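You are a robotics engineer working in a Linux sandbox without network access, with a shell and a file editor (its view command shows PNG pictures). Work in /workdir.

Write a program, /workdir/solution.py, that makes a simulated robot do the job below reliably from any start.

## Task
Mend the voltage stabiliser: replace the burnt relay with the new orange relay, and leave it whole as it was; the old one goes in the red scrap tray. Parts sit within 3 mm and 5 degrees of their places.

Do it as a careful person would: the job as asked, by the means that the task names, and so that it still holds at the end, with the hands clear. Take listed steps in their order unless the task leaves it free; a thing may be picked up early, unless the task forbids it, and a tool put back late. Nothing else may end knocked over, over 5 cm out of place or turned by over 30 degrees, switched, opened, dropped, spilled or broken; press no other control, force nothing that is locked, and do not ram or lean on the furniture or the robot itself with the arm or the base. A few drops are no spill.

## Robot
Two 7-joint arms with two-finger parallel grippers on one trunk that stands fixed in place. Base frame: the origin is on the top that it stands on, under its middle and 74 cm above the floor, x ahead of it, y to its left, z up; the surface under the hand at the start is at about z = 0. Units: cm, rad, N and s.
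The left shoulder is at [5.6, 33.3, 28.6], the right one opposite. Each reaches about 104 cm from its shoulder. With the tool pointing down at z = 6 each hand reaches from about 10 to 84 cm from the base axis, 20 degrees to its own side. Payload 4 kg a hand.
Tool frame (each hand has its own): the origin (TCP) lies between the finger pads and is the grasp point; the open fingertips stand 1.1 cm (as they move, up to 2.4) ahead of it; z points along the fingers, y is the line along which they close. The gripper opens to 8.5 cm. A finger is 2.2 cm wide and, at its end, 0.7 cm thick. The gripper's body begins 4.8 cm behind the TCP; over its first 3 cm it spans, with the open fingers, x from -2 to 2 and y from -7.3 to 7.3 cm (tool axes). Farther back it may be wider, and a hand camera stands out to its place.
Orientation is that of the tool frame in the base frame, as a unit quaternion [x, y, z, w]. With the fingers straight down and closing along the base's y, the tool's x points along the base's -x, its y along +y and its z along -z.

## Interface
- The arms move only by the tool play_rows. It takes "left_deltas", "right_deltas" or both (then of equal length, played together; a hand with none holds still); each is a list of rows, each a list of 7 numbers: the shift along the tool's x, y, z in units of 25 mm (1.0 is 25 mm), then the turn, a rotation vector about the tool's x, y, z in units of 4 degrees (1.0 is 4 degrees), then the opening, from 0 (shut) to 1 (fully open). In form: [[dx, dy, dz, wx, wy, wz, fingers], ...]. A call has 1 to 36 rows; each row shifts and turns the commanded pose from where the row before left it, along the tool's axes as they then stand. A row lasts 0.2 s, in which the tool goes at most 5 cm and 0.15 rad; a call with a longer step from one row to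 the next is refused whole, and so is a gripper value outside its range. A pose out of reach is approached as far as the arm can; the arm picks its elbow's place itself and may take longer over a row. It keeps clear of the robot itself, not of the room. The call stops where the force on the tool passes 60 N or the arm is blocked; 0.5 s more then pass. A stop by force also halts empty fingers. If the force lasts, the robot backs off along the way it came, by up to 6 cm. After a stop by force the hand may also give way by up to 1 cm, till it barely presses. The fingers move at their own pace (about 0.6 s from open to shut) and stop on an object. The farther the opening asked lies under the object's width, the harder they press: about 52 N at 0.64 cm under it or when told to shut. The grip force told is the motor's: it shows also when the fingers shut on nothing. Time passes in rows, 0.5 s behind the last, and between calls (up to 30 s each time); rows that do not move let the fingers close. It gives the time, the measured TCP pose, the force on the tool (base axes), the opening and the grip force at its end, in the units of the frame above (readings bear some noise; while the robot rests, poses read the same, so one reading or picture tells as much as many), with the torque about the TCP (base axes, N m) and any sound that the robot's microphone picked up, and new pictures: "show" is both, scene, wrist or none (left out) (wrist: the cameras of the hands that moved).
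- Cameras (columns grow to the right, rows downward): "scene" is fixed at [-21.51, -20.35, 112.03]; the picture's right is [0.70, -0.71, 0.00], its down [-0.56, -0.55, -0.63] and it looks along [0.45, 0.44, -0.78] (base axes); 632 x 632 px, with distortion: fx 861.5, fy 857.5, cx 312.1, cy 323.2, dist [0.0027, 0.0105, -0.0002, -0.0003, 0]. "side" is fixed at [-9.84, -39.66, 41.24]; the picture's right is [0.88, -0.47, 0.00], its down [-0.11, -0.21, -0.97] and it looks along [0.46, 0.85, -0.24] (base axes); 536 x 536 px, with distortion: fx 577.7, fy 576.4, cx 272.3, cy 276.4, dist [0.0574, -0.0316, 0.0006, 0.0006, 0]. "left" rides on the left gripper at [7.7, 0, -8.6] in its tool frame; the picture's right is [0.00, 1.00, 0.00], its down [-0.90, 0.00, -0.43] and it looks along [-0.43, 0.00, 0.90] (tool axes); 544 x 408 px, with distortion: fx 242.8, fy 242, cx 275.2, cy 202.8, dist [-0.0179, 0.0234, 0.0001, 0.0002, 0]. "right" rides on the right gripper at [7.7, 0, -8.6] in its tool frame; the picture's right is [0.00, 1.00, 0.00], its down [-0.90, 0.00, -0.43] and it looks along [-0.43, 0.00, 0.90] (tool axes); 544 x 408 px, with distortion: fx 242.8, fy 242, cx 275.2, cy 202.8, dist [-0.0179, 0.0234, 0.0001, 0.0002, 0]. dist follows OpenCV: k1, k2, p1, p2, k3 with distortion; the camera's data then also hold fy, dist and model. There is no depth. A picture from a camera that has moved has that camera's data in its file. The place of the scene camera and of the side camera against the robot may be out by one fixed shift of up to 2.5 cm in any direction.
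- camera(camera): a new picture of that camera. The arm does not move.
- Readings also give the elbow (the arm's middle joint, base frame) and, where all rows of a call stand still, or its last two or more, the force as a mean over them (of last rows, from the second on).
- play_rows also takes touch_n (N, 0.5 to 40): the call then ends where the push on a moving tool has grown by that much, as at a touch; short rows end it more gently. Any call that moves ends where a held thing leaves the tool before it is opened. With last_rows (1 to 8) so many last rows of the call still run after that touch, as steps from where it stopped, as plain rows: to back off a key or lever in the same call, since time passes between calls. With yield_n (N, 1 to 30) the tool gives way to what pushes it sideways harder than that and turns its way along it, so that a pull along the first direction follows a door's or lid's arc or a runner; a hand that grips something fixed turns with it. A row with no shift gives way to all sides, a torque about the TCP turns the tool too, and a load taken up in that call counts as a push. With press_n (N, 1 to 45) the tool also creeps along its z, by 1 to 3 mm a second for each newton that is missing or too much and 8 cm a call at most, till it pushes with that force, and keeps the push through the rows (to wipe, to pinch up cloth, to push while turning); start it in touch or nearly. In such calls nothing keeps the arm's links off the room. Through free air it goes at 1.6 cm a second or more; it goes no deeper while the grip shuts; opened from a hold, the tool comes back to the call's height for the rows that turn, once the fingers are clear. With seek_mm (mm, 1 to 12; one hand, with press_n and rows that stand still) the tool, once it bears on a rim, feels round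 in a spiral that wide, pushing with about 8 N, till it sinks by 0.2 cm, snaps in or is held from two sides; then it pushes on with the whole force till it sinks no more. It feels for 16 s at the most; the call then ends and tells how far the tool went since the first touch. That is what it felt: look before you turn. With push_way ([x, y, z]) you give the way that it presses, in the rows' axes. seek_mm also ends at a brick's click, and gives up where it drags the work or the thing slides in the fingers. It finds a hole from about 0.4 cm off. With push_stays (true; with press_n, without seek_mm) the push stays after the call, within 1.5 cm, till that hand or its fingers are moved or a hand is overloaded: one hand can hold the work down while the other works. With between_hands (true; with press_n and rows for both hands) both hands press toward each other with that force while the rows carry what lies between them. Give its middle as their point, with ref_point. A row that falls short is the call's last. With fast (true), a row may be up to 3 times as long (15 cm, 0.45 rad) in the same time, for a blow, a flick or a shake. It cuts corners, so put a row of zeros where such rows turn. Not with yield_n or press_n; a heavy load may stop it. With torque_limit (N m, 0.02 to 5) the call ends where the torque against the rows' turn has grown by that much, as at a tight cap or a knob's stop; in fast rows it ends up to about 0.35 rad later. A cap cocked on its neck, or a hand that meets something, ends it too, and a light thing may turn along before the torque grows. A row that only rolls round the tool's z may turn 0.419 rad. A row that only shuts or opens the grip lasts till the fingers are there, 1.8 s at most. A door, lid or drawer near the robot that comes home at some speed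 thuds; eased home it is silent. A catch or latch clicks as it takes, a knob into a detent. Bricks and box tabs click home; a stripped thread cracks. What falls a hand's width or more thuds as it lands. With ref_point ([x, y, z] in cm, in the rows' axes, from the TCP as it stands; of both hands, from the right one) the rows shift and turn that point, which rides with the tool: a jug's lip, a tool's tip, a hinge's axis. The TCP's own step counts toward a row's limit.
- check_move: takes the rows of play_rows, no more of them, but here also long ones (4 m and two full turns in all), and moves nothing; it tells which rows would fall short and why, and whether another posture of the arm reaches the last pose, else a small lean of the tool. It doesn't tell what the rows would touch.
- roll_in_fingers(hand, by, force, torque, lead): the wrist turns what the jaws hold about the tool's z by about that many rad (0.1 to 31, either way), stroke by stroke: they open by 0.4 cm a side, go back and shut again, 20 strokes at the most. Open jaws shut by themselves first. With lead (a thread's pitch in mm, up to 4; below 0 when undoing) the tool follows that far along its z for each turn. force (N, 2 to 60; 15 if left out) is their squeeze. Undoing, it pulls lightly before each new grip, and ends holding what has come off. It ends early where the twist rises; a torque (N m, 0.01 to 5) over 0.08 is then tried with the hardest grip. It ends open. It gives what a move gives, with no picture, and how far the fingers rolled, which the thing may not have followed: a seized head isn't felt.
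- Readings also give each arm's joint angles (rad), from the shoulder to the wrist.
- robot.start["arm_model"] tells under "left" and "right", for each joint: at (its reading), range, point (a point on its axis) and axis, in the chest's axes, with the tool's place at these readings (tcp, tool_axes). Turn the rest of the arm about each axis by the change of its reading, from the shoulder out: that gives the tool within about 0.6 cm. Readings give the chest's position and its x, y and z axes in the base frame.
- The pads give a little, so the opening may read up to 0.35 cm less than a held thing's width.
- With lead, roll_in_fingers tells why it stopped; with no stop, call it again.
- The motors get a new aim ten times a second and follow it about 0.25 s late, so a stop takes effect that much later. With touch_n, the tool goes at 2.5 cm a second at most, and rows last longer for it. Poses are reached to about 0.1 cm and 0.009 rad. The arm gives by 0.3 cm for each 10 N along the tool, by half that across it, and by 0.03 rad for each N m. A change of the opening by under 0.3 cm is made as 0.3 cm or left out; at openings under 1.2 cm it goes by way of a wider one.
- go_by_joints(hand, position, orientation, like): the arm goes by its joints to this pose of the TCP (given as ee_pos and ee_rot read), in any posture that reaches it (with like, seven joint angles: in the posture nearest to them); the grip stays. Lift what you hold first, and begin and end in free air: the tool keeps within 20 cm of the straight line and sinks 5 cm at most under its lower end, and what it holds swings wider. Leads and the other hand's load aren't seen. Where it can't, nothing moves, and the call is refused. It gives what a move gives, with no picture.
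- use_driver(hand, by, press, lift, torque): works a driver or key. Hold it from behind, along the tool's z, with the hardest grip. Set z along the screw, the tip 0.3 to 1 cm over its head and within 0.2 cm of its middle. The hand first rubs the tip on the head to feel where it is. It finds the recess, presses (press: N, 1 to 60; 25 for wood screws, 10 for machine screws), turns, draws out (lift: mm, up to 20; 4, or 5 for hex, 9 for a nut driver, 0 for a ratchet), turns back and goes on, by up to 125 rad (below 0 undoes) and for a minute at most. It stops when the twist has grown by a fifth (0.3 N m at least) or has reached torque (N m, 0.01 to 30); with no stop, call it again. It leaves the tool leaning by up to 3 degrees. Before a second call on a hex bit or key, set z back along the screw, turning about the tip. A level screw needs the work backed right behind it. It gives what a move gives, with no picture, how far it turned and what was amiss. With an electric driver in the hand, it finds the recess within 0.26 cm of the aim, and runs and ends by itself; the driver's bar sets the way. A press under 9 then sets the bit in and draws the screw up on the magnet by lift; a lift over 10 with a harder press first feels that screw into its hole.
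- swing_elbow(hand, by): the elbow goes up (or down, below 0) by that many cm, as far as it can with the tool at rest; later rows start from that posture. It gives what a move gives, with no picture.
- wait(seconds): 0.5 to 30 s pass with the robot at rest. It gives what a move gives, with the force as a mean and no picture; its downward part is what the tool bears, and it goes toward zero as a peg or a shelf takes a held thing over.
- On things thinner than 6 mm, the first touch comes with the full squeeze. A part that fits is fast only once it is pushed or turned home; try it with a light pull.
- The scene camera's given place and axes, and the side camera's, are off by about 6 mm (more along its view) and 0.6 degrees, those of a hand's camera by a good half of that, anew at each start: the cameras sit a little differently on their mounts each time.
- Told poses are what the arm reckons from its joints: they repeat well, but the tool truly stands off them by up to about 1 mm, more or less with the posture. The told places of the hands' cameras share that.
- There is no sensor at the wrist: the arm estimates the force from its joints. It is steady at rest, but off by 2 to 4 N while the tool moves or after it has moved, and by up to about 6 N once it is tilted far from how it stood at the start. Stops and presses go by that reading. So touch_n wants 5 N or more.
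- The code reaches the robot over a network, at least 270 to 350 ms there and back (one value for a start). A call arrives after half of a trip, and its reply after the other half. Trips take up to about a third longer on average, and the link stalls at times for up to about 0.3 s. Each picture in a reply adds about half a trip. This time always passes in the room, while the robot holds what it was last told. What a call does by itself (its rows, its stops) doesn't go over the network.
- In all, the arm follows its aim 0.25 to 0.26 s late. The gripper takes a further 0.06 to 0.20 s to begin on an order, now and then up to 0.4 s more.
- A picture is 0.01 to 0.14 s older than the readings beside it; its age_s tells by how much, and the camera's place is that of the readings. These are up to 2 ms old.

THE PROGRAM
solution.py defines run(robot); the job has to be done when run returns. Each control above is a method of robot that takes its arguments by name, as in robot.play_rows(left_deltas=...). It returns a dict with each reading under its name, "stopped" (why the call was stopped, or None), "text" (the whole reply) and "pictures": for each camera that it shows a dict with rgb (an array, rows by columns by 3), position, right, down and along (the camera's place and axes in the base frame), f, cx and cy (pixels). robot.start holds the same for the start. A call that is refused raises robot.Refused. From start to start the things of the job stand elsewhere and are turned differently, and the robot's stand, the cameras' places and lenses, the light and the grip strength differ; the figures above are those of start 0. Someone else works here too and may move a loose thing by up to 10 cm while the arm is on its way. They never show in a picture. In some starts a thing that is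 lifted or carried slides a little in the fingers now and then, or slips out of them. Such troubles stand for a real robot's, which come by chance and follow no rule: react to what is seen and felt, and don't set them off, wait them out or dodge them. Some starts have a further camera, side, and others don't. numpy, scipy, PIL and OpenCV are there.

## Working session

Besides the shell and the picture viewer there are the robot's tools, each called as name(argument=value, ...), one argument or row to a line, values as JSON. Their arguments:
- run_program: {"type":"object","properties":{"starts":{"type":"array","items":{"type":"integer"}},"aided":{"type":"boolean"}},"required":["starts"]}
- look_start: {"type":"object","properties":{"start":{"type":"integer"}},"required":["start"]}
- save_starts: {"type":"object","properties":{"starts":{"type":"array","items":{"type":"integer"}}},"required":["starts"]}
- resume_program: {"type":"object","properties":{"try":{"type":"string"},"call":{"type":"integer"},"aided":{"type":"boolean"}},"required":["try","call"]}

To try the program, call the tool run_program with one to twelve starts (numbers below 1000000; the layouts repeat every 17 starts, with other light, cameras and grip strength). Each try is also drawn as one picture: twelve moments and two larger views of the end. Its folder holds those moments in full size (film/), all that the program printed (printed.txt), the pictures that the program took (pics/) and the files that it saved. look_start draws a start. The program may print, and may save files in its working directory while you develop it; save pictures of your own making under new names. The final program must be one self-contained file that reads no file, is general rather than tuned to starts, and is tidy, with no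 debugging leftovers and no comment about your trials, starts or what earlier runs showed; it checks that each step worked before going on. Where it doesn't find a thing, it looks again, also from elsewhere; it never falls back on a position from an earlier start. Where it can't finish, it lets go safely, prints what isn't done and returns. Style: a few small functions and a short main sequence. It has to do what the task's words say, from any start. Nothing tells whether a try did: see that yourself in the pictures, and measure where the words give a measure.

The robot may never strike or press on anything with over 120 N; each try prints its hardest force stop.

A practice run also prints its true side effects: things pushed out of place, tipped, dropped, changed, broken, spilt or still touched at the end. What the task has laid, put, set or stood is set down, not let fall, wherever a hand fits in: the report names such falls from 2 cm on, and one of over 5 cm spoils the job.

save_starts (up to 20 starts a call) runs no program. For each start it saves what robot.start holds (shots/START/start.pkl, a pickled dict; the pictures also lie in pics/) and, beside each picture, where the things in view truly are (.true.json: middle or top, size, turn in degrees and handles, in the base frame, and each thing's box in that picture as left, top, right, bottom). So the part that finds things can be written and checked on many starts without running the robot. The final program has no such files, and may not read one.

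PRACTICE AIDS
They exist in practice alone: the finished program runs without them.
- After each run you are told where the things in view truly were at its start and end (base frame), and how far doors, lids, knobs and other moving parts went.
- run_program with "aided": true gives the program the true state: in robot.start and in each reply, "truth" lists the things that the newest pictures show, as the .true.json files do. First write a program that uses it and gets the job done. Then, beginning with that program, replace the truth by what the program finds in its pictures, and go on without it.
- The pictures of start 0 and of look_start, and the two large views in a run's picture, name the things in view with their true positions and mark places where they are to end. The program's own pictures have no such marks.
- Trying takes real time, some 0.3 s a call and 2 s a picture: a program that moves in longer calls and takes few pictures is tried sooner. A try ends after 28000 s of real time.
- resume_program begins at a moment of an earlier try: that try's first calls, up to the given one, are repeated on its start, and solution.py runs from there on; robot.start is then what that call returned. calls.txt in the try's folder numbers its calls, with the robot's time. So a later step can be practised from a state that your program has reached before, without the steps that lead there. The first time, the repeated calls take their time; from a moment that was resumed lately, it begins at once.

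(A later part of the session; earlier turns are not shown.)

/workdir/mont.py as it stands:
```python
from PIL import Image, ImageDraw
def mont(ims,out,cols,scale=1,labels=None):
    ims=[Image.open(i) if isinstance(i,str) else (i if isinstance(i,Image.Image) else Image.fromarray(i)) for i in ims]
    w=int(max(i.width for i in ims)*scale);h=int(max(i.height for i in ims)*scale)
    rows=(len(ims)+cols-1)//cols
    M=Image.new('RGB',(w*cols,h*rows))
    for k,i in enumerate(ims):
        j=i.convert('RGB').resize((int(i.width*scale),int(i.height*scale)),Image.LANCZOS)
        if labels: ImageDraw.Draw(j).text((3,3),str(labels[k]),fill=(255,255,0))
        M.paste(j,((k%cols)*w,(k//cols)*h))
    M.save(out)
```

View /workdir/tmp/m.png

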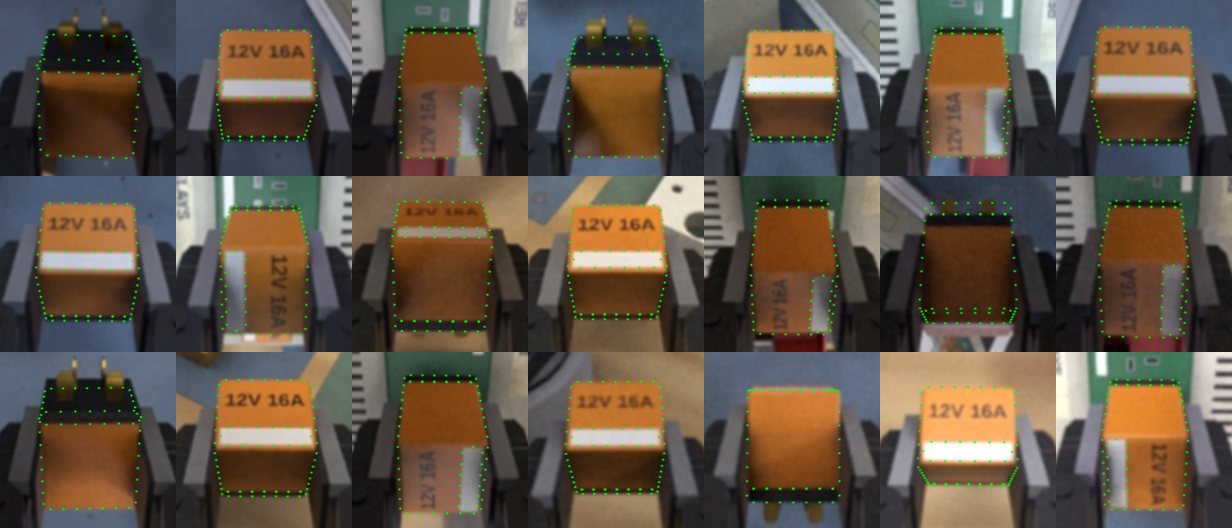

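```bash
cd /workdir && ls dev tmp && cat dev/05_log.py dev/10_geometry.py dev/15_shapes.py
```

```text
dev:
05_log.py
10_geometry.py
15_shapes.py
20_vision.py
30_room.py
40_arm.py
50_aided.py
base0.py
kin0.py
x_push.py

tmp:
data.py
m.png
m2.png
mock.py
s0_left.png
s0_right.png
s0_scene.png
s0_side.png
t.py
t0.png
t1.png
t10.png
t11.png
t12.png
t13.png
t14.png
t15.png
t16.png
t17.png
t18.png
t19.png
t2.png
t20.png
t21.png
t22.png
t23.png
t24.png
t25.png
t26.png
t27.png
t3.png
t4.png
t5.png
t6.png
t7.png
t8.png
t9.png
v0.py
v1.py
v2.py
v3.py
v4.py
v5.py
v6.py
v7.py
vis.py
import numpy as np
np.set_printoptions(precision=2, suppress=True, linewidth=200)
def log(*a):
    with open('log.txt', 'a') as f: print(*a, file=f)
"""Replace the burnt relay of the voltage stabiliser.

Lengths are in cm and angles in rad; a pose is a 4 x 4 matrix in the base frame.
"""
from collections import namedtuple
from itertools import product

import cv2
import numpy as np
from numpy.linalg import inv, norm
from scipy import ndimage
from scipy.optimize import least_squares
from scipy.spatial.transform import Rotation

# The stabiliser's frame lies on the table: x along the row of relays, y towards their stripes.
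CASE = np.array([20.0, 12.5, 7.0])
BOARD = np.array([15.4, 5.4, 0.8])
SOCKETS = (-5.0, 0.0, 5.0)
SEATED = 9.5
HOOD = np.array([16.2, 6.2, 7.5])
TRAY = np.array([10.0, 12.0, 3.0])
TRAY_FLOOR = 0.4

# A part's frame lies in the middle of the block that is gripped: the relay's body, the cover's
# handle. foot is that point's height when the part stands; bulk holds balls (x, y, z, radius).
Part = namedtuple("Part", "name size foot bulk")
NEW = Part("new relay", (2.8, 2.4, 3.4), 2.6, ((0, 0, -0.4, 2.3),))
BURNT = NEW._replace(name="burnt relay")
COVER = Part("cover", (7.0, 1.4, 2.0), 6.5, tuple((x, 0, -3.5, 4.0) for x in (-5.5, 0, 5.5)))


class Trouble(Exception):
    """A step did not work out."""


# ---------------------------------------------------------------- geometry

def shift(x=0.0, y=0.0, z=0.0):
    pose = np.eye(4)
    pose[:3, 3] = x, y, z
    return pose


def turn(x=0.0, y=0.0, z=0.0):
    pose = np.eye(4)
    pose[:3, :3] = cv2.Rodrigues(np.array([x, y, z], float))[0]
    return pose


def flat(x, y, yaw, z=0.0):
    return shift(x, y, z) @ turn(z=yaw)


def apply(pose, points):
    return np.asarray(points) @ pose[:3, :3].T + pose[:3, 3]


def unit(vectors):
    return vectors / (norm(vectors, axis=-1, keepdims=True) + 1e-9)


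def heading(vector):
    return np.arctan2(vector[1], vector[0])


def wrap(angle):
    return (angle + np.pi) % (2 * np.pi) - np.pi


def apart(poses, pose):
    """Distance and angle from one pose, or each of many, to another."""
    cosine = (np.sum(poses[..., :3, :3] * pose[:3, :3], axis=(-2, -1)) - 1) / 2
    return norm(poses[..., :3, 3] - pose[:3, 3], axis=-1), np.arccos(np.clip(cosine, -1, 1))


def spun(poses, step, span=360):
    """The poses turned about the vertical, in steps of so many degrees."""
    return np.array([turn(z=yaw) @ pose for pose in poses for yaw in np.radians(np.arange(0, span, step))])


def placed(poses, places):
    """Each of the poses shifted to each of the places."""
    moved = np.tile(poses, (len(places), 1, 1))
    moved[:, :3, 3] += np.repeat(places, len(poses), axis=0)
    return moved


def around(point, radius, step):
    """A level grid of places about a point."""
    line = np.arange(-radius, radius + step / 2, step)
    return np.array([(x, y, 0) for x, y in product(line, line)]) + point


def tool_pose(point, yaw, lean):
    """Fingers down and the camera towards yaw; a positive lean swings the fingertips that way."""
    return shift(*point) @ turn(z=yaw) @ turn(x=np.pi) @ turn(y=lean)


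def yaw_and_lean(tool):
    return heading(tool[:3, 1]) + np.pi / 2, np.arctan2(tool[2, 0], -tool[2, 2])


def fingertip_lead(opening):
    """How far the fingertips, which swing on links, stand ahead of the TCP."""
    return np.sqrt(5.7 ** 2 - (opening / 2 - 0.5) ** 2) - 3.28


def beyond(value, limit):
    return np.maximum(value - limit, 0.0) ** 2


# ---------------------------------------------------------------- what the things look like

# Weights on red, green and blue that are higher on a thing than around it.
ORANGE, RED, GREEN = (1.0, -0.8, -0.6), (0.5, -1.5, 0.5), (-1.0, 0.6, -0.2)
PALE, WHITE, DARK = (-0.3, 0.5, 0.6), (-1.0, 0.8, 0.6), (0.0, -0.5, -0.6)
TOP, SIDES = [(0, 0, 1)], [(1, 0, 0), (-1, 0, 0), (0, 1, 0), (0, -1, 0)]
POINT, ALONG, FRONT, SIDE, COLOUR = range(5)


def box(centre, size, colour, spacing, faces=None):
    """Samples along the edges of a box, for its silhouette or for the outlines of single faces.

    A sample holds its point, the way along the edge, the normals of the faces that meet there, and
    the colour.
    """
    samples, axes = [], np.vstack([np.eye(3), -np.eye(3)])
    for front, out in product(axes if faces is None else np.array(faces), axes):
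        along = np.cross(front, out)
        length = np.abs(along) @ size
        count = round(length / spacing)
        for i in range(count):
            point = centre + (front + out) * size / 2 + along * length * ((i + 0.5) / count - 0.5)
            samples.append([point, along, front, out * (faces is None), colour])
    return np.array(samples)


def stabiliser_outline(spacing):
    return np.concatenate([box((0, 0, CASE[2] / 2), CASE - (0.15, 0.15, 0), PALE, spacing, TOP),
                           box((0, 0, CASE[2] + BOARD[2] / 2), BOARD, GREEN, spacing)])


# A thing is sought by its rough shape where its colour has some strength, then fitted by its fine one.
Look = namedtuple("Look", "rough fine strength")
VENTS = [box((0.8 * i, -4.8, CASE[2]), (0.3, 1.4, 0), DARK, 0.58, TOP) for i in range(-10, 11)]
ROW = [box((x, 0, SEATED + 0.2), (2.8, 2.4, 3.0), ORANGE, 0.8) for x in SOCKETS]
STABILISER = Look(np.concatenate([stabiliser_outline(2.0), *ROW]),
                  np.concatenate([stabiliser_outline(0.6), *VENTS]), -1.0)
SCRAP_TRAY = Look(*(box((0, 0, TRAY[2] / 2), TRAY - 0.2, RED, spacing) for spacing in (2.0, 0.8)), 0.0)
ORANGE_RELAY = Look(box((0, 0, 0.2), (2.8, 2.4, 2.95), ORANGE, 1.0), np.concatenate([
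    box((0, 0, 0.2), (2.8, 2.4, 2.95), ORANGE, 0.4),
    box((0, 0, -1.5), (2.8, 2.4, 0.4), DARK, 0.4, SIDES),
    box((0, 0.8, 1.7), (2.5, 0.55, 0), WHITE, 0.4, TOP)]), 0.3)
BLACK_RELAY = Look(*(box((0, 0, 0), (2.8, 2.4, 3.35), DARK, spacing) for spacing in (1.0, 0.4)), -0.8)
HANDLE = Look(*(box((0, 0, 0.25), (6.75, 1.3, 1.4), DARK, spacing) for spacing in (0.8, 0.4)), -0.8)
```

```bash
cd /workdir && cat dev/20_vision.py dev/30_room.py
```

```text
# ---------------------------------------------------------------- seeing

# How far a fit may shift and turn a thing, along and about the base's axes, and the camera's mount.
ON_ITS_LEVEL = (2, 2, 0, 0, 0, 0.3)
AT_ANY_HEIGHT = (2, 2, 1, 0, 0, 0.3)
MOUNT_PLAY = (0.35, 0.35, 0.35, 0.007, 0.007, 0.007)


class View:
    """A picture from a hand's camera, blank where the fingers are."""

    def __init__(self, arm, picture):
        self.arm, self.tool, self.told = arm, arm.pose(), np.eye(4)
        self.told[:3] = np.transpose([picture[key] for key in ("right", "down", "along", "position")])
        self.lens = np.array([[picture["f"], 0, picture["cx"]],
                              [0, picture.get("fy", picture["f"]), picture["cy"]], [0, 0, 1]])
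        rgb = cv2.undistort(np.float32(picture["rgb"]), self.lens, np.float64(picture.get("dist", [0] * 5)))
        self.whole = cv2.GaussianBlur(rgb, (0, 0), 0.7)
        gap, tip = arm.read("opening") / 2 - 0.25, fingertip_lead(arm.read("opening")) + 0.4
        half = np.array([(-1.0, gap * 0.7, -4.0), (-1.0, gap, -2.0), (1.5, gap, tip), (1.5, gap + 1.7, tip),
                         (1.8, gap + 2.3, -2.2), (1.8, 12.0, -4.0), (-4.0, 12.0, -6.0)])
        hand = self.pixels(apply(self.seen(self.tool), np.vstack([half, half[::-1] * (1, -1, 1)])))
        hidden = cv2.fillPoly(np.uint8(cv2.erode(rgb.max(axis=2), np.ones((7, 7))) == 0), [np.int32(hand)], 1)
        self.rgb = np.where(hidden[..., None], np.float32("nan"), self.whole)

    def seen(self, pose, mount_error=None):
        """A pose, or many, in the camera's frame."""
        error = self.arm.mount_error if mount_error is None else mount_error
        return inv(self.told @ shift(*error[:3]) @ turn(*error[3:])) @ pose

    def pixels(self, points):
        return points[..., :2] / np.maximum(points[..., 2:], 0.1) * self.lens.diagonal()[:2] + self.lens[:2, 2]

    def sample(self, image, points):
        """The values of an image of this view at rows of points in the camera's frame."""
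        pixels = np.float32(self.pixels(points))
        return np.concatenate([cv2.remap(image, pixels[i:i + 30000], None, cv2.INTER_LINEAR,
                                         borderValue=(np.nan,) * 3) for i in range(0, len(pixels), 30000)])

    def table(self):
        """An image that is 1 on plain wood or mat, -1 at edges within those colours, and 0 elsewhere."""
        rgb = cv2.GaussianBlur(self.whole, (0, 0), 1.0) + 5
        white = rgb[rgb.min(axis=2) >= np.percentile(rgb.min(axis=2), 92)].mean(axis=0)
        tone = np.log(rgb / white)
        red, green, blue = np.moveaxis(tone, -1, 0)
        wood = (np.abs(green - blue - 0.38) < 0.23) & (np.abs(red - green - 0.24) < 0.16)
        mat = (np.abs(green - red - 0.25) < 0.17) & (green - blue < 0.2)
        seen = (green > -1.5) & np.isfinite(self.rgb[..., 0])
        patches = ndimage.label(ndimage.binary_opening((wood | mat) & seen, np.ones((3, 3))))[0]
        large = (patches > 0) & (np.bincount(patches.ravel())[patches] > 0.025 * patches.size)
        edge = norm(cv2.morphologyEx(tone, cv2.MORPH_GRADIENT, np.ones((5, 5))), axis=2) > 0.35
        return np.float32(large * np.where(edge, -1, 1))

    def profiles(self, shape, poses, offsets):
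        """Colour strength across the outlines of a shape, from inside out, at each of the poses.

        Also gives the pose and the sample of the shape that each profile belongs to.
        """
        seen = self.seen(poses)
        eyes = -np.einsum("nij,ni->nj", seen[:, :3, :3], seen[:, :3, 3])
        front, side = (eyes @ normals.T - (shape[:, POINT] * normals).sum(axis=1)
                       for normals in (shape[:, FRONT], shape[:, SIDE]))
        pose, sample = np.nonzero((front > 0) & (side <= 0))
        points = np.einsum("nij,nj->ni", seen[pose, :3, :3], shape[sample, POINT]) + seen[pose, :3, 3]
        across = unit(np.cross(points, np.einsum("nij,nj->ni", seen[pose, :3, :3], shape[sample, ALONG])))
        rgb = self.sample(self.rgb, points[:, None] + offsets[:, None] * across[:, None])
        strength = np.einsum("nkc,nc->nk", rgb, shape[sample, COLOUR]) / (rgb.mean(axis=(1, 2)) + 25)[:, None]
        return strength, pose, sample, points, across

    def edges(self, shape, pose, reach):
        """For outline points: the normals of the planes through the camera and the edges near them."""
        offsets = np.linspace(-reach, reach, 25)
        strength, _, sample, points, across = self.profiles(shape, pose[None], offsets)
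        drop = np.nan_to_num(strength[:, :-4] - strength[:, 4:])
        peak = drop.argmax(axis=1)[:, None]
        top = drop.max(axis=1, keepdims=True)
        share = np.maximum(drop - 0.6 * top, 0) * (np.abs(np.arange(21) - peak) <= 4) + 1e-9
        offset = share @ offsets[2:-2] / share.sum(axis=1)
        normals = unit(across - points * (offset / norm(points, axis=1) ** 2)[:, None])
        weight = np.clip(top / 0.08 - 0.25, 0, 1) * (peak % 20 > 0)
        return shape[sample, POINT], normals * weight


def likeness(views, shape, poses, reach):
    """For each pose, the share of the shape's outline that shows as it should in the best two views."""
    scores = []
    for view in views:
        strength, pose = view.profiles(shape, poses, reach * np.array([-1, -0.5, 0.5, 1]))[:2]
        votes = np.nan_to_num(np.tanh(strength @ [1, 1, -1, -1] / 0.2))
        scores.append(np.bincount(pose, votes, len(poses)) / (np.bincount(pose, None, len(poses)) + 1e-9))
    return np.sort(scores, axis=0)[-2:].mean(axis=0)


def refine(views, shape, pose, spread, reaches, mount_spread=(0,) * 6):
    """Fit the pose, and if asked the camera's mount, to the edges. A spread of 0 holds a value fixed."""
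    arm, spread = views[0].arm, np.array([*spread, *mount_spread])
    change = np.zeros(np.count_nonzero(spread))
    to_values = np.diag(spread)[:, spread > 0]
    mount_error = arm.mount_error

    def unpack(change):
        values = to_values @ change
        moved = shift(*pose[:3, 3] + values[:3]) @ turn(*values[3:6]) @ shift(*-pose[:3, 3]) @ pose
        return moved, mount_error + values[6:]

    def misfit(change):
        moved, error = unpack(change)
        gaps = [(unit(apply(view.seen(moved, error), points)) * normals).sum(axis=1) * view.lens[0, 0]
                for view, (points, normals) in zip(views, found)]
        return np.concatenate([*gaps, *[change / 3] * 9])

    for reach in reaches:
        found = [view.edges(shape, unpack(change)[0], reach) for view in views]
        change = least_squares(misfit, change, loss="cauchy", f_scale=0.7, xtol=1e-3, ftol=1e-4).x
        arm.mount_error = unpack(change)[1]
    return unpack(change)[0]


def find(views, look, turns, places, reach, spread=ON_ITS_LEVEL, tries=12):
    """Try a thing in each of the turned poses at each place. Gives the best fit's likeness and pose."""
    poses = placed(turns, places)
    scores = np.zeros(len(poses))
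    for i in range(0, len(poses), 2000):
        scores[i:i + 2000] = likeness(views, look.rough, poses[i:i + 2000], reach)
    fits = [(0.0, None)]
    while len(fits) <= tries and (scores > 0).any():
        pose = poses[scores.argmax()]
        distance, angle = apart(poses, pose)
        scores[(distance < 2 * reach) & (angle < 0.4)] = 0
        pose = refine(views, look.rough, pose, spread, (reach, 0.6))
        pose = refine(views, look.fine, pose, spread, (0.4, 0.4))
        fits.append((likeness(views, look.fine, pose[None], 0.2)[0], pose))
    return max(fits, key=lambda fit: fit[0])


def coloured(views, look, rest, places):
    """Those places at which some view has the colour of a thing that rests there."""
    middles = (places + apply(rest, look.rough[:, POINT].mean(axis=0)))[:, None]
    rgb = np.array([view.sample(view.rgb, apply(view.seen(np.eye(4)), middles))[:, 0] for view in views])
    return places[(rgb @ look.rough[0, COLOUR] / (rgb.mean(axis=2) + 25) > look.strength).any(axis=0)]


# ---------------------------------------------------------------- free space

CELLS = np.stack(np.meshgrid(np.arange(-20.0, 80), np.arange(-80.0, 81), 0.0, indexing="ij"), axis=-1)[:, :, 0]


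class Room:
    """For each 1 cm cell: how high things may stand there, and whether it is bare table."""

    def __init__(self, heights, bare):
        self.heights, self.bare, self.distances = heights.copy(), bare.copy(), None

    def mark(self, pose, size, height):
        inside = footprint(pose, size)
        self.heights[inside], self.bare[inside], self.distances = height, False, None

    def crowding(self, poses, balls):
        """A cost for each pose at which the balls come near something that stands on the table."""
        if self.distances is None:
            self.distances = ndimage.distance_transform_edt(np.arange(50) >= self.heights[..., None])
        index = np.moveaxis(ball_places(poses, balls) - CELLS[0, 0], -1, 0)
        gaps = ndimage.map_coordinates(self.distances, index, order=1, mode="nearest") - balls[:, 3]
        return 2 * beyond(2.5, gaps).sum(axis=1)

    def spots(self, part, rest):
        """Poses on bare table for a part that rests as the pose rest does, with a cost for tight ones."""
        space = ndimage.distance_transform_edt(self.bare)
        poses = placed(spun([rest], 15), CELLS[::2, ::2][space[::2, ::2] > 3])
        bulk = np.array(part.bulk)
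        index = np.moveaxis(ball_places(poses, bulk) - CELLS[0, 0], -1, 0)[:2]
        spare = (ndimage.map_coordinates(space, index, order=1) - bulk[:, 3]).min(axis=1)
        return poses[spare > 0.5], 0.3 * beyond(3.0, spare[spare > 0.5])


def ball_places(poses, balls):
    return np.einsum("nij,kj->nki", poses[:, :3, :3], balls[:, :3]) + poses[:, None, :3, 3]


def footprint(pose, size):
    local = apply(inv(flat(*pose[:2, 3], heading(pose[:, 0]))), CELLS)
    return (np.abs(local[..., :2]) <= np.asarray(size)[:2] / 2).all(axis=-1)


def map_room(views):
    """Space is free along each line of sight that ends on the table, and things grow from their edges."""
    levels = np.arange(28.0)
    voxels = CELLS.reshape(-1, 1, 3) + levels[:, None] * (0, 0, 1)
    votes = np.nan_to_num([view.sample(view.table(), apply(view.seen(np.eye(4)), voxels)) for view in views])
    free = (np.abs(votes) > 0.5).any(axis=0)
    heights = np.where(free, levels, levels[-1]).min(axis=1).reshape(CELLS.shape[:2])
    heights = np.minimum(heights, 3.5 * ndimage.distance_transform_edt(heights > 0))
    return Room(heights, (votes[..., 0].sum(axis=0) > 0.5).reshape(heights.shape))
```

```bash
cd /workdir && cat dev/40_arm.py
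```

```text
# ---------------------------------------------------------------- the arms

FULL_OPENING = 8.5
HOVER = 6.0
# Balls (x, y, z, radius) in the tool frame around the knuckles, the cameras, the hand and the wrist.
HAND = np.array([(0, 3.2, -2, 1.5), (0, -3.2, -2, 1.5), (0, 4.6, -6, 2.2), (0, -4.6, -6, 2.2),
                 (8, 0, -9.3, 2.6), (6, 3, -15, 2.5), (6, -3, -15, 2.5), (-4, 0, -11, 2.4),
                 (0, 0, -10, 4.4), (0, 0, -16, 4.6), (0, 0, -23, 5), (0, 0, -31, 7)])
FINGERTIPS = np.array([(0, 2.6, 1.2, 1.2), (0, -2.6, 1.2, 1.2)])


class Arm:
    """One arm: its commanded pose, what it holds, and its moves."""

    def __init__(self, robot, side):
        model = robot.start["arm_model"][side]
        joints = np.array([*model["point"], model["tcp"]]) + robot.start["chest position"]
        self.robot, self.side, self.reply = robot, side, robot.start
        self.shoulder = np.array([*joints[0, :2], joints[1, 2]])
        self.links = norm(np.diff(joints[1::2], axis=0), axis=1)
        self.roll_sign = np.sign(model["axis"][0][2])
        self.opening = FULL_OPENING
        self.part, self.in_hand = None, None
        self.mount_error = np.zeros(6)

    def read(self, name):
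        return self.reply[f"{self.side}_{name}"]

    def pose(self):
        return shift(*self.read("ee_pos")) @ turn(*Rotation.from_quat(self.read("ee_rot")).as_rotvec())

    def rows(self, path, step, swing):
        rows = []
        for a, b in zip([self.pose(), *path], path):
            move = inv(a) @ b
            spin = Rotation.from_matrix(move[:3, :3]).as_rotvec()
            count = int(max(norm(move[:3, 3]) / step, norm(spin) / swing)) + 1
            for i in range(count):
                ahead = move[:3, 3] @ turn(*spin * i / count)[:3, :3]
                rows.append([*ahead / count / 2.5, *np.degrees(spin) / count / 4,
                             self.opening / FULL_OPENING])
        return np.array(rows).tolist()

    def follow(self, path, step=3.5, **options):
        """Move through the poses of path. Returns why the arm stopped early, or None."""
        rows = self.rows(path, step, 0.13)
        for i in range(0, len(rows), 36):
            self.reply = self.robot.play_rows(**{f"{self.side}_deltas": rows[i:i + 36]}, **options)
            if self.reply["stopped"]:
                break
        return self.reply["stopped"]

    def can_follow(self, path):
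        try:
            reply = self.robot.check_move(**{f"{self.side}_deltas": self.rows(path, 100, 3)})
        except self.robot.Refused:
            return False
        return f"{self.side} hand would fall short" not in reply

    def rise(self, height, step=2.5, **options):
        return self.follow([shift(z=height) @ self.pose()], step, **options)

    def fingers(self, opening):
        self.opening = min(opening, FULL_OPENING)
        self.follow([self.pose()])

    def strain(self, tools):
        """A cost for tool poses that bring the arm, with its elbow up, near the ends of its joints."""
        upper, fore, hand = self.links
        span = tools[:, :3, 3] - hand * tools[:, :3, 2] - self.shoulder
        length = norm(span, axis=1)
        along = span / length[:, None]
        hinge = np.cross([0, 0, 1], along)
        hinge /= norm(hinge, axis=1, keepdims=True) + 1e-9
        cosine = np.clip((length ** 2 + fore ** 2 - upper ** 2) / (2 * length * fore), -1, 1)[:, None]
        forearm = cosine * along + np.sqrt(1 - cosine ** 2) * np.cross(hinge, along)
        x, y, z = np.einsum("nij,ni->jn", tools[:, :3, :3], forearm)
        forward_bend = np.sum(np.cross(forearm, tools[:, :3, 2]) * hinge, axis=1)
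        return (10 * beyond(26.0, length) + beyond(length, 67.0) + beyond(16.0, norm(span[:, :2], axis=1))
                + 300 * beyond(np.arccos(np.clip(z, -1, 1)), 1.8) + 100 * beyond(0.25, forward_bend)
                + 30 * beyond(np.abs(np.arctan2(y, x)), 2.6) + 30 * beyond(np.abs(heading(span.T)), 1.9))

    def cost(self, room, tools):
        """A cost for tool poses: strain, and nearness to things and to the table."""
        heights = ball_places(tools, HAND)[..., 2] - HAND[:, 3]
        low = 10 * beyond(1.5, heights).sum(axis=1) + 0.1 * beyond(17.0, heights[:, -1])
        return self.strain(tools) + room.crowding(tools, HAND) + low

    def polar(self, tool):
        """A tool pose as radius, bearing and height about the arm's foot, twist and lean."""
        out = tool[:2, 3] - self.shoulder[:2]
        yaw, lean = yaw_and_lean(tool)
        return np.array([norm(out), heading(out), tool[2, 3], wrap(yaw - heading(out)), lean])

    def from_polar(self, radius, bearing, height, twist, lean):
        point = apply(flat(*self.shoulder[:2], bearing), [radius, 0, height])
        return tool_pose(point, bearing + twist, lean)

    def route(self, room, start, goal, part=None, in_hand=None):
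        """The lowest clear way: up, round the arm's foot, and down."""
        a, b = self.polar(start), self.polar(goal)
        if np.allclose(start, self.pose()):
            joints = self.read("joint angles")
            twist = self.roll_sign * (joints[4] + joints[6])
            a[3] = twist + wrap(a[3] - twist)
        balls = np.vstack([HAND, FINGERTIPS])
        if part:
            bulk = np.array(part.bulk)
            balls = np.vstack([balls, np.c_[apply(in_hand, bulk[:, :3]), bulk[:, 3]]])
        arcs = []
        for height in range(8, 45, 2):
            a[2], b[2] = max(a[2], height), max(b[2], height)
            arc = np.array([self.from_polar(*point) for point in np.linspace(a, b, 25)])
            arcs.append((room.crowding(arc, balls).sum() + 0.2 * self.strain(arc).max() + 0.1 * height, arc))
        return [*min(arcs, key=lambda entry: entry[0])[1][::3], goal]

    def travel(self, room, goal):
        path = self.route(room, self.pose(), goal, self.part, self.in_hand)
        stopped = self.follow(path)
        self.check_hold()
        if stopped or apart(self.pose(), goal)[0] > 1.0:
            raise Trouble(f"the {self.side} hand did not get to its place ({stopped})")

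    def check_hold(self):
        if self.part and self.read("opening") < min(self.part.size) - 0.5:
            part, self.part = self.part, None
            raise Trouble(f"the {part.name} is not in the fingers")


def grips(part, at):
    """Tool poses that pinch the part between two upright faces, each with the width and a cost."""
    level = [axis for axis in (0, 1) if abs(at[2, axis]) < 0.5]
    underside = at[2, 3] - np.abs(at[2, :3]) @ part.size / 2
    for axis, side, lean in product(level, (1, -1), np.radians(np.arange(-60, 61, 5))):
        width = part.size[axis]
        tool = tool_pose(at[:3, 3], heading(at[:3, axis]) + side * np.pi / 2, lean)
        lowest = at[2, 3] - 0.7 * np.cos(lean) - 1.1 * abs(np.sin(lean))
        tool = shift(z=max(underside + 0.3 - lowest, 0)) @ tool @ shift(z=0.7 - fingertip_lead(width))
        yield tool, width, 4 * lean ** 2 + width - min(part.size)


def goal_costs(arm, room, start, tools):
    """The cost of bringing the tool from start to each of the poses."""
    way = norm(tools[:, :3, 3] - start[:3, 3], axis=1)
    swing = norm(tools[:, :3, :3] - start[:3, :3], axis=(1, 2))
    return arm.cost(room, tools) + 0.04 * way + 0.3 * swing


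def best_first(costs, count):
    """Indices of the few cheapest choices that are fit for use."""
    order = np.argsort(costs)
    return order[costs[order] < 60][:count]


def choose_grip(arm, room, part, at, goals, penalties):
    """The grip and its width with which the arm best takes the part to one of the goals."""
    choices = []
    for tool, width, cost in grips(part, at):
        cost += arm.cost(room, tool[None])[0]
        if cost < 60 and len(goals):
            ends = goals @ inv(at) @ tool
            costs = cost + penalties + goal_costs(arm, room, tool, ends)
            choices.append((costs.min(), tool, width, ends[costs.argmin()]))
    for index in best_first(np.array([choice[0] for choice in choices]), 12):
        cost, tool, width, end = choices[index]
        above, above_end = shift(z=HOVER) @ tool, shift(z=HOVER) @ end
        there = arm.route(room, arm.pose(), above)
        onward = arm.route(room, above, above_end, part, inv(tool) @ at)
        ok = arm.can_follow([*there, tool, *onward, end])
        log('grip', part.name, ok, round(cost, 1), width, arm.polar(tool), end[:3, 3], arm.polar(end))  # DEV
        if ok:
            return tool, width
    raise Trouble(f"the {arm.side} hand finds no way to move the {part.name}")
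```

```bash
cd /workdir && cat dev/50_aided.py; cat tmp/data.py tmp/vis.py
```

```text
KNOWN={}
import json
def look(arm,tag):
    r=arm.robot.camera(camera=arm.side); note(r)
    with open('meta.txt','a') as f: print(json.dumps(dict(tag=tag,tool=arm.pose().tolist(),opening=arm.read('opening'),known=KNOWN)),file=f)
def note(r):
    for x in r['truth']:
        if 'centre' not in x or len(x.get('size',[]))<3: continue
        n=x['name']
        if n=='orange relay':
            s=KNOWN.get('voltage stabiliser')
            if x['centre'][2]>8.9 and (s is None or 4<norm(np.subtract(x['centre'],s['centre'])[:2])<6) and x['centre'][2]<9.3: continue
        elif n not in('voltage stabiliser','clear cover','burnt relay','red scrap tray','relay block'): n+=str(np.round(np.array(x['centre'][:2])/4))
        if n in KNOWN and norm(np.subtract(x['centre'],KNOWN[n]['centre']))>0.25: log('   moved',n,x['centre'],x.get('yaw'),x.get('tilt'))
        KNOWN[n]=x
def true(n):
    x=KNOWN[n]; P=shift(*x['centre'])@turn(z=np.radians(x['yaw']))@turn(x=np.radians(x['tilt']))
    return P@shift(z={'clear cover':2.65,'voltage stabiliser':-3.9,'red scrap tray':-1.5}.get(n,0.45))
NAME={NEW:'orange relay',BURNT:'burnt relay',COVER:'clear cover'}
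def make_room(arms,skip):
    t=KNOWN['relay block']['centre']
    room=Room(np.zeros(CELLS.shape[:2]),(CELLS[...,0]>-3)&(CELLS[...,0]<50)&(CELLS[...,1]<t[1]+42)&((CELLS[...,1]>t[1]-6)|(CELLS[...,0]<t[0]-5)))
    for n,x in KNOWN.items():
        if n.startswith('leaflet'):
            for k in range(8): room.mark(flat(*x['centre'][:2],np.radians(x.get('yaw',0)))@shift(0,x['size'][1]*k/8),np.array(x['size'])+1,26.5*(k+1)/8+2)
        elif n!=skip: room.mark(flat(*x['centre'][:2],np.radians(x.get('yaw',0))),np.array(x['size'])+1,x['foot_top_z'][1] if 'foot_top_z' in x else 1)
    room.heights[CELLS[...,1]>t[1]+46]=12; room.heights[CELLS[...,1]<t[1]-30]=np.maximum(room.heights[CELLS[...,1]<t[1]-30],9)
    for a in arms: room.mark(shift(*a.shoulder),(10,10),50)
    room.mark(shift(),(13,11),13); room.mark(shift(-6),(14,6),50)
    return room
def pick(arm,room,part,goals,pen):
    for _ in range(3):
        at=true(NAME[part])
        tool,width=choose_grip(arm,room,part,at,goals,pen)
        arm.travel(room,shift(z=HOVER)@tool); look(arm,'pick '+part.name)
        if apart(at,true(NAME[part]))[0]<0.3: break
    arm.fingers(width+(1.0 if part==BURNT and width>2.6 else 2.0))
    st=arm.follow([tool],1.0,touch_n=10); log('down',st,arm.read('joint angles')); look(arm,'down '+part.name)
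    if apart(at,true(NAME[part]))[0]>0.5: arm.rise(HOVER); return pick(arm,room,part,goals,pen)
    arm.fingers(0); arm.part=part; arm.in_hand=inv(tool)@at; log('grip',arm.read('opening'),arm.read('finger_force'),arm.read('ft_force'))
    st=arm.rise(2.5,0.25); log('pull',st,arm.reply.get('heard'),arm.read('ft_force'),arm.pose()[:3,3]-arm.pose()[:3,3])
    arm.rise(HOVER-2.5); arm.check_hold()
def carry(arm,room,goals,pen):
    ends=goals@inv(arm.in_hand); costs=pen+goal_costs(arm,room,arm.pose(),ends)
    for i in best_first(costs,30):
        above=shift(z=HOVER)@ends[i]
        if arm.can_follow([*arm.route(room,arm.pose(),above,arm.part,arm.in_hand),ends[i]]):
            arm.travel(room,above); look(arm,'carry '+arm.part.name)
            now=inv(arm.pose())@true(NAME[arm.part]); log('slid',(now-arm.in_hand)[:3,3],np.degrees(apart(now,arm.in_hand)[1]).round(1))
            return goals[i]
    raise Trouble('no way')
def release(arm):
    arm.fingers(arm.read('opening')+(1.0 if arm.pose()[2,3]>9 else 2.0)); arm.part=None
    arm.rise(HOVER); arm.fingers(8.5); look(arm,'after')
def set_down(arm,goal):
    end=goal@inv(arm.in_hand)
    arm.follow([shift(z=1)@end],1.0,touch_n=10)
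    st=arm.follow([shift(z=-0.8)@end],0.15,touch_n=6); log('set',bool(st),arm.pose()[:3,3]-end[:3,3],arm.read('joint angles'),arm.read('elbow'))
    release(arm)
def push_home(arm,goal):
    end=goal@inv(arm.in_hand); depth=0.63 if arm.part==COVER else 0.9
    def rep(t,st): log('push',t,st and st[30:60],arm.reply.get('heard'),[v for k,v in arm.reply.items() if 'first touch' in k],arm.pose()[:3,3]-end[:3,3],arm.read('ft_force')); return arm.reply.get('heard')=='snap'
    arm.follow([shift(z=depth+0.6)@end],1.0,touch_n=10)
    ok=rep('touch',arm.follow([shift(z=-0.3)@end],0.15,touch_n=8))
    if not ok: ok=rep('press',arm.follow([arm.pose()]*8,press_n=45,push_way=(-arm.pose()[2,:3]).tolist()))
    if not ok:
        rep('rise',arm.rise(2.0,0.5)); arm.follow([shift(z=depth+0.4)@end],1.0,touch_n=10)
        ok=rep('seek',arm.follow([arm.pose()]*5,press_n=40,seek_mm=4,push_way=(-arm.pose()[2,:3]).tolist()))
    if not ok:
        ok=rep('press',arm.follow([arm.pose()]*8,press_n=45,push_way=(-arm.pose()[2,:3]).tolist()))
    rep('still',arm.follow([arm.pose()]*2))
    if not ok: print('NO SNAP',arm.part.name)
    release(arm)
def view_poses(arm,room,target,dist,yaws):
    eye=np.array([7.7,0,-8.6])+dist*np.array([-0.30,0,0.954])
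    tools=np.array([tool_pose(target,y,l)@shift(*-eye) for y in yaws for l in np.radians(np.arange(-30,41,10))])
    leans=np.array([yaw_and_lean(t)[1] for t in tools])
    return tools[np.argmin(arm.cost(room,tools)+room.crowding(tools,FINGERTIPS)+3*(leans-0.15)**2)]
def run(robot):
    try: job(robot)
    except Trouble as e:
        print('TROUBLE',e); log('TROUBLE',e); note(robot.camera(camera='scene')); note(robot.camera(camera='left'))
def job(robot):
    arms=[Arm(robot,s) for s in ('left','right')]; arm,other=arms; note(robot.start)
    room=Room(np.full(CELLS.shape[:2],27.0),None)
    other.travel(room,other.from_polar(28,-0.3,38,other.polar(other.pose())[3],0))
    for b in (45,5,-40,-80):
        arm.travel(room,arm.from_polar(28,np.radians(b),38,0,0.2)); look(arm,'survey')
    log('moved none')
    case=lambda: true('voltage stabiliser')@turn(z=np.pi)
    room=make_room(arms,None)
    b=heading(case()[:2,3]-arm.shoulder[:2])
    for tw in (1.3,-1.3):
        arm.travel(room,view_poses(arm,room,apply(case(),[0,0,7]),25,b+tw+np.array([-0.3,0,0.3]))); look(arm,'study')
    def rm(skip):
        room=make_room(arms,skip); room.mark(case(),(13,3),11.2 if KNOWN['clear cover']['centre'][2]<8 else 14.5); return room
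    for _ in range(3):
        if true('orange relay')[2,2]>0.9: break
        room=rm(None); p=true('orange relay')[:3,3]; b=heading(p[:2]-arm.shoulder[:2])
        if _==0:
          for tw in (1.3,-1.3):
            arm.travel(room,view_poses(arm,room,p,21,b+tw+np.array([-0.3,0,0.3]))); look(arm,'inspect')
        room=rm('orange relay'); goals,pen=room.spots(NEW,shift(z=NEW.foot))
        socket=case()@shift(z=9.5); gs=sorted([(c+arm.cost(room,t[None])[0],i,inv(socket)@t) for i,(t,w,c) in enumerate(grips(NEW,socket))],key=lambda e:e[0])[:12]
        pen=pen+np.min([c-gs[0][0]+arm.cost(room,goals@g) for c,i,g in gs],axis=0)
        g2,p2=room.spots(NEW,shift(z=1.2)@turn(x=np.pi/2))
        nxt=g2@turn(z=-np.pi/2)@turn(x=np.pi)@turn(y=np.radians(50))@shift(z=-1.8)
        goals=np.concatenate([goals,g2]); pen=np.r_[pen,p2+15+arm.cost(room,nxt)]
        pick(arm,room,NEW,goals,pen); set_down(arm,carry(arm,room,goals,pen))
    room=make_room(arms,None); goals,pen=room.spots(COVER,shift(z=COVER.foot))
    pen=pen+0.1*beyond(18,norm(goals[:,:2,3]-true('orange relay')[:2,3],axis=1))
    pick(arm,room,COVER,goals,pen); room=make_room(arms,'clear cover'); room.mark(case(),(13,3),11.2); set_down(arm,carry(arm,room,goals,pen))
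    room=rm(None); goals=np.array([true('red scrap tray')@flat(0,0,a,TRAY_FLOOR+NEW.foot) for a in np.arange(12)*np.pi/6])
    pick(arm,room,BURNT,goals,0); set_down(arm,carry(arm,room,goals,0))
    room=rm('orange relay'); goals=(case()@shift(z=9.5))[None]
    pick(arm,room,NEW,goals,0); carry(arm,room,goals,0); push_home(arm,case()@shift(z=9.5))
    room=rm(None); G=lambda:np.array([case()@flat(0,0,a,13.4) for a in (0,np.pi)])
    pick(arm,room,COVER,G(),0); room=rm('clear cover'); push_home(arm,carry(arm,room,G(),0))
import sys,glob,json,os; sys.path.insert(0,'/workdir')
import numpy as np, cv2
from mont import mont
def shots(r):
    fs=sorted(glob.glob(f'/workdir/runs/{r}/pics/*_left.png'))[1:]
    out=[]
    for f,l in zip(fs,open(f'/workdir/runs/{r}/meta.txt')):
        m=json.loads(l); m['file']=f; m['run']=r; m['tool']=np.array(m['tool']); out.append(m)
    return out
def picture(m):
    p=json.load(open(m['file'][:-3]+'json')); p['rgb']=cv2.imread(m['file'])[...,::-1].copy(); return p
RUNS=[os.path.basename(os.path.dirname(f)) for f in sorted(glob.glob('/workdir/runs/*/meta.txt')) if int(f.split('/')[-2][:3])>=12]
import sys,time; sys.path.insert(0,'/workdir/tmp')
from data import *
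for f in ('10_geometry','15_shapes','20_vision','30_room'): exec(compile(open(f'/workdir/dev/{f}.py').read(),f,'exec'))
np.set_printoptions(precision=2,suppress=True,linewidth=200)
class FA:
    def __init__(s): s.mount_error=np.zeros(6)
    def pose(s): return s.m['tool']
    def read(s,n): return s.m['opening']
    def view(s,m): s.m=m; v=View(s,picture(m)); v.m=m; return v
def case(m):
    k=m['known']['voltage stabiliser']; return flat(*k['centre'][:2],np.radians(k['yaw']+180))
def err(P,T): return np.r_[P[:3,3]-T[:3,3],np.degrees(Rotation.from_matrix(P[:3,:3]@T[:3,:3].T).as_rotvec())]
def draw(v,items,k=2,crop=None):
    im=np.where(np.isnan(v.rgb),v.whole*0.6+(90,0,90),v.whole); im=cv2.resize(np.uint8(im.clip(0,255))[...,::-1],None,fx=k,fy=k,interpolation=cv2.INTER_CUBIC)
    for shape,P in items:
        pts=v.profiles(shape,P[None],np.zeros(1))[3]
        for u in v.pixels(pts): cv2.circle(im,tuple(np.int32(np.clip((u+0.5)*k-0.5,-999,9999)*16).tolist()),12,(0,255,0),-1,cv2.LINE_AA,4)
    if crop: im=cv2.getRectSubPix(im,(crop,crop),tuple(map(float,v.pixels(v.seen(items[0][1])[:3,3])*k)))
    return im
def sheet(ims,cols,labels=None,scale=1,out='/workdir/tmp/m.png'):
    for i,t in enumerate(ims): cv2.imwrite(f'/workdir/tmp/t{i}.png',t)
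    mont([f'/workdir/tmp/t{i}.png' for i in range(len(ims))],out,cols,scale,labels)
def true(m,n):
    x=m['known'][n]; P=shift(*x['centre'])@turn(z=np.radians(x['yaw']))@turn(x=np.radians(90*round(x['tilt']/90)))
    return P@shift(z={'clear cover':2.7,'voltage stabiliser':-3.9,'red scrap tray':-1.5}.get(n,0.45 if x['tilt']>45 else 0.4))
def calibrated(r):
    S=shots(r); a=FA(); V=[a.view(m) for m in S if m['tag'] in('survey','study')]
    if len(V)>4:
        MS=(.35,.35,.35,.007,.007,.007)
        P=refine(V[4:],STABILISER.rough,case(S[3]),ON_ITS_LEVEL,(1.2,0.6),MS); refine(V,STABILISER.fine,P,ON_ITS_LEVEL,(0.4,0.4),MS)
    return S,a
CAL=[r for r in RUNS if any(m['tag']=='study' for m in shots(r))]
```

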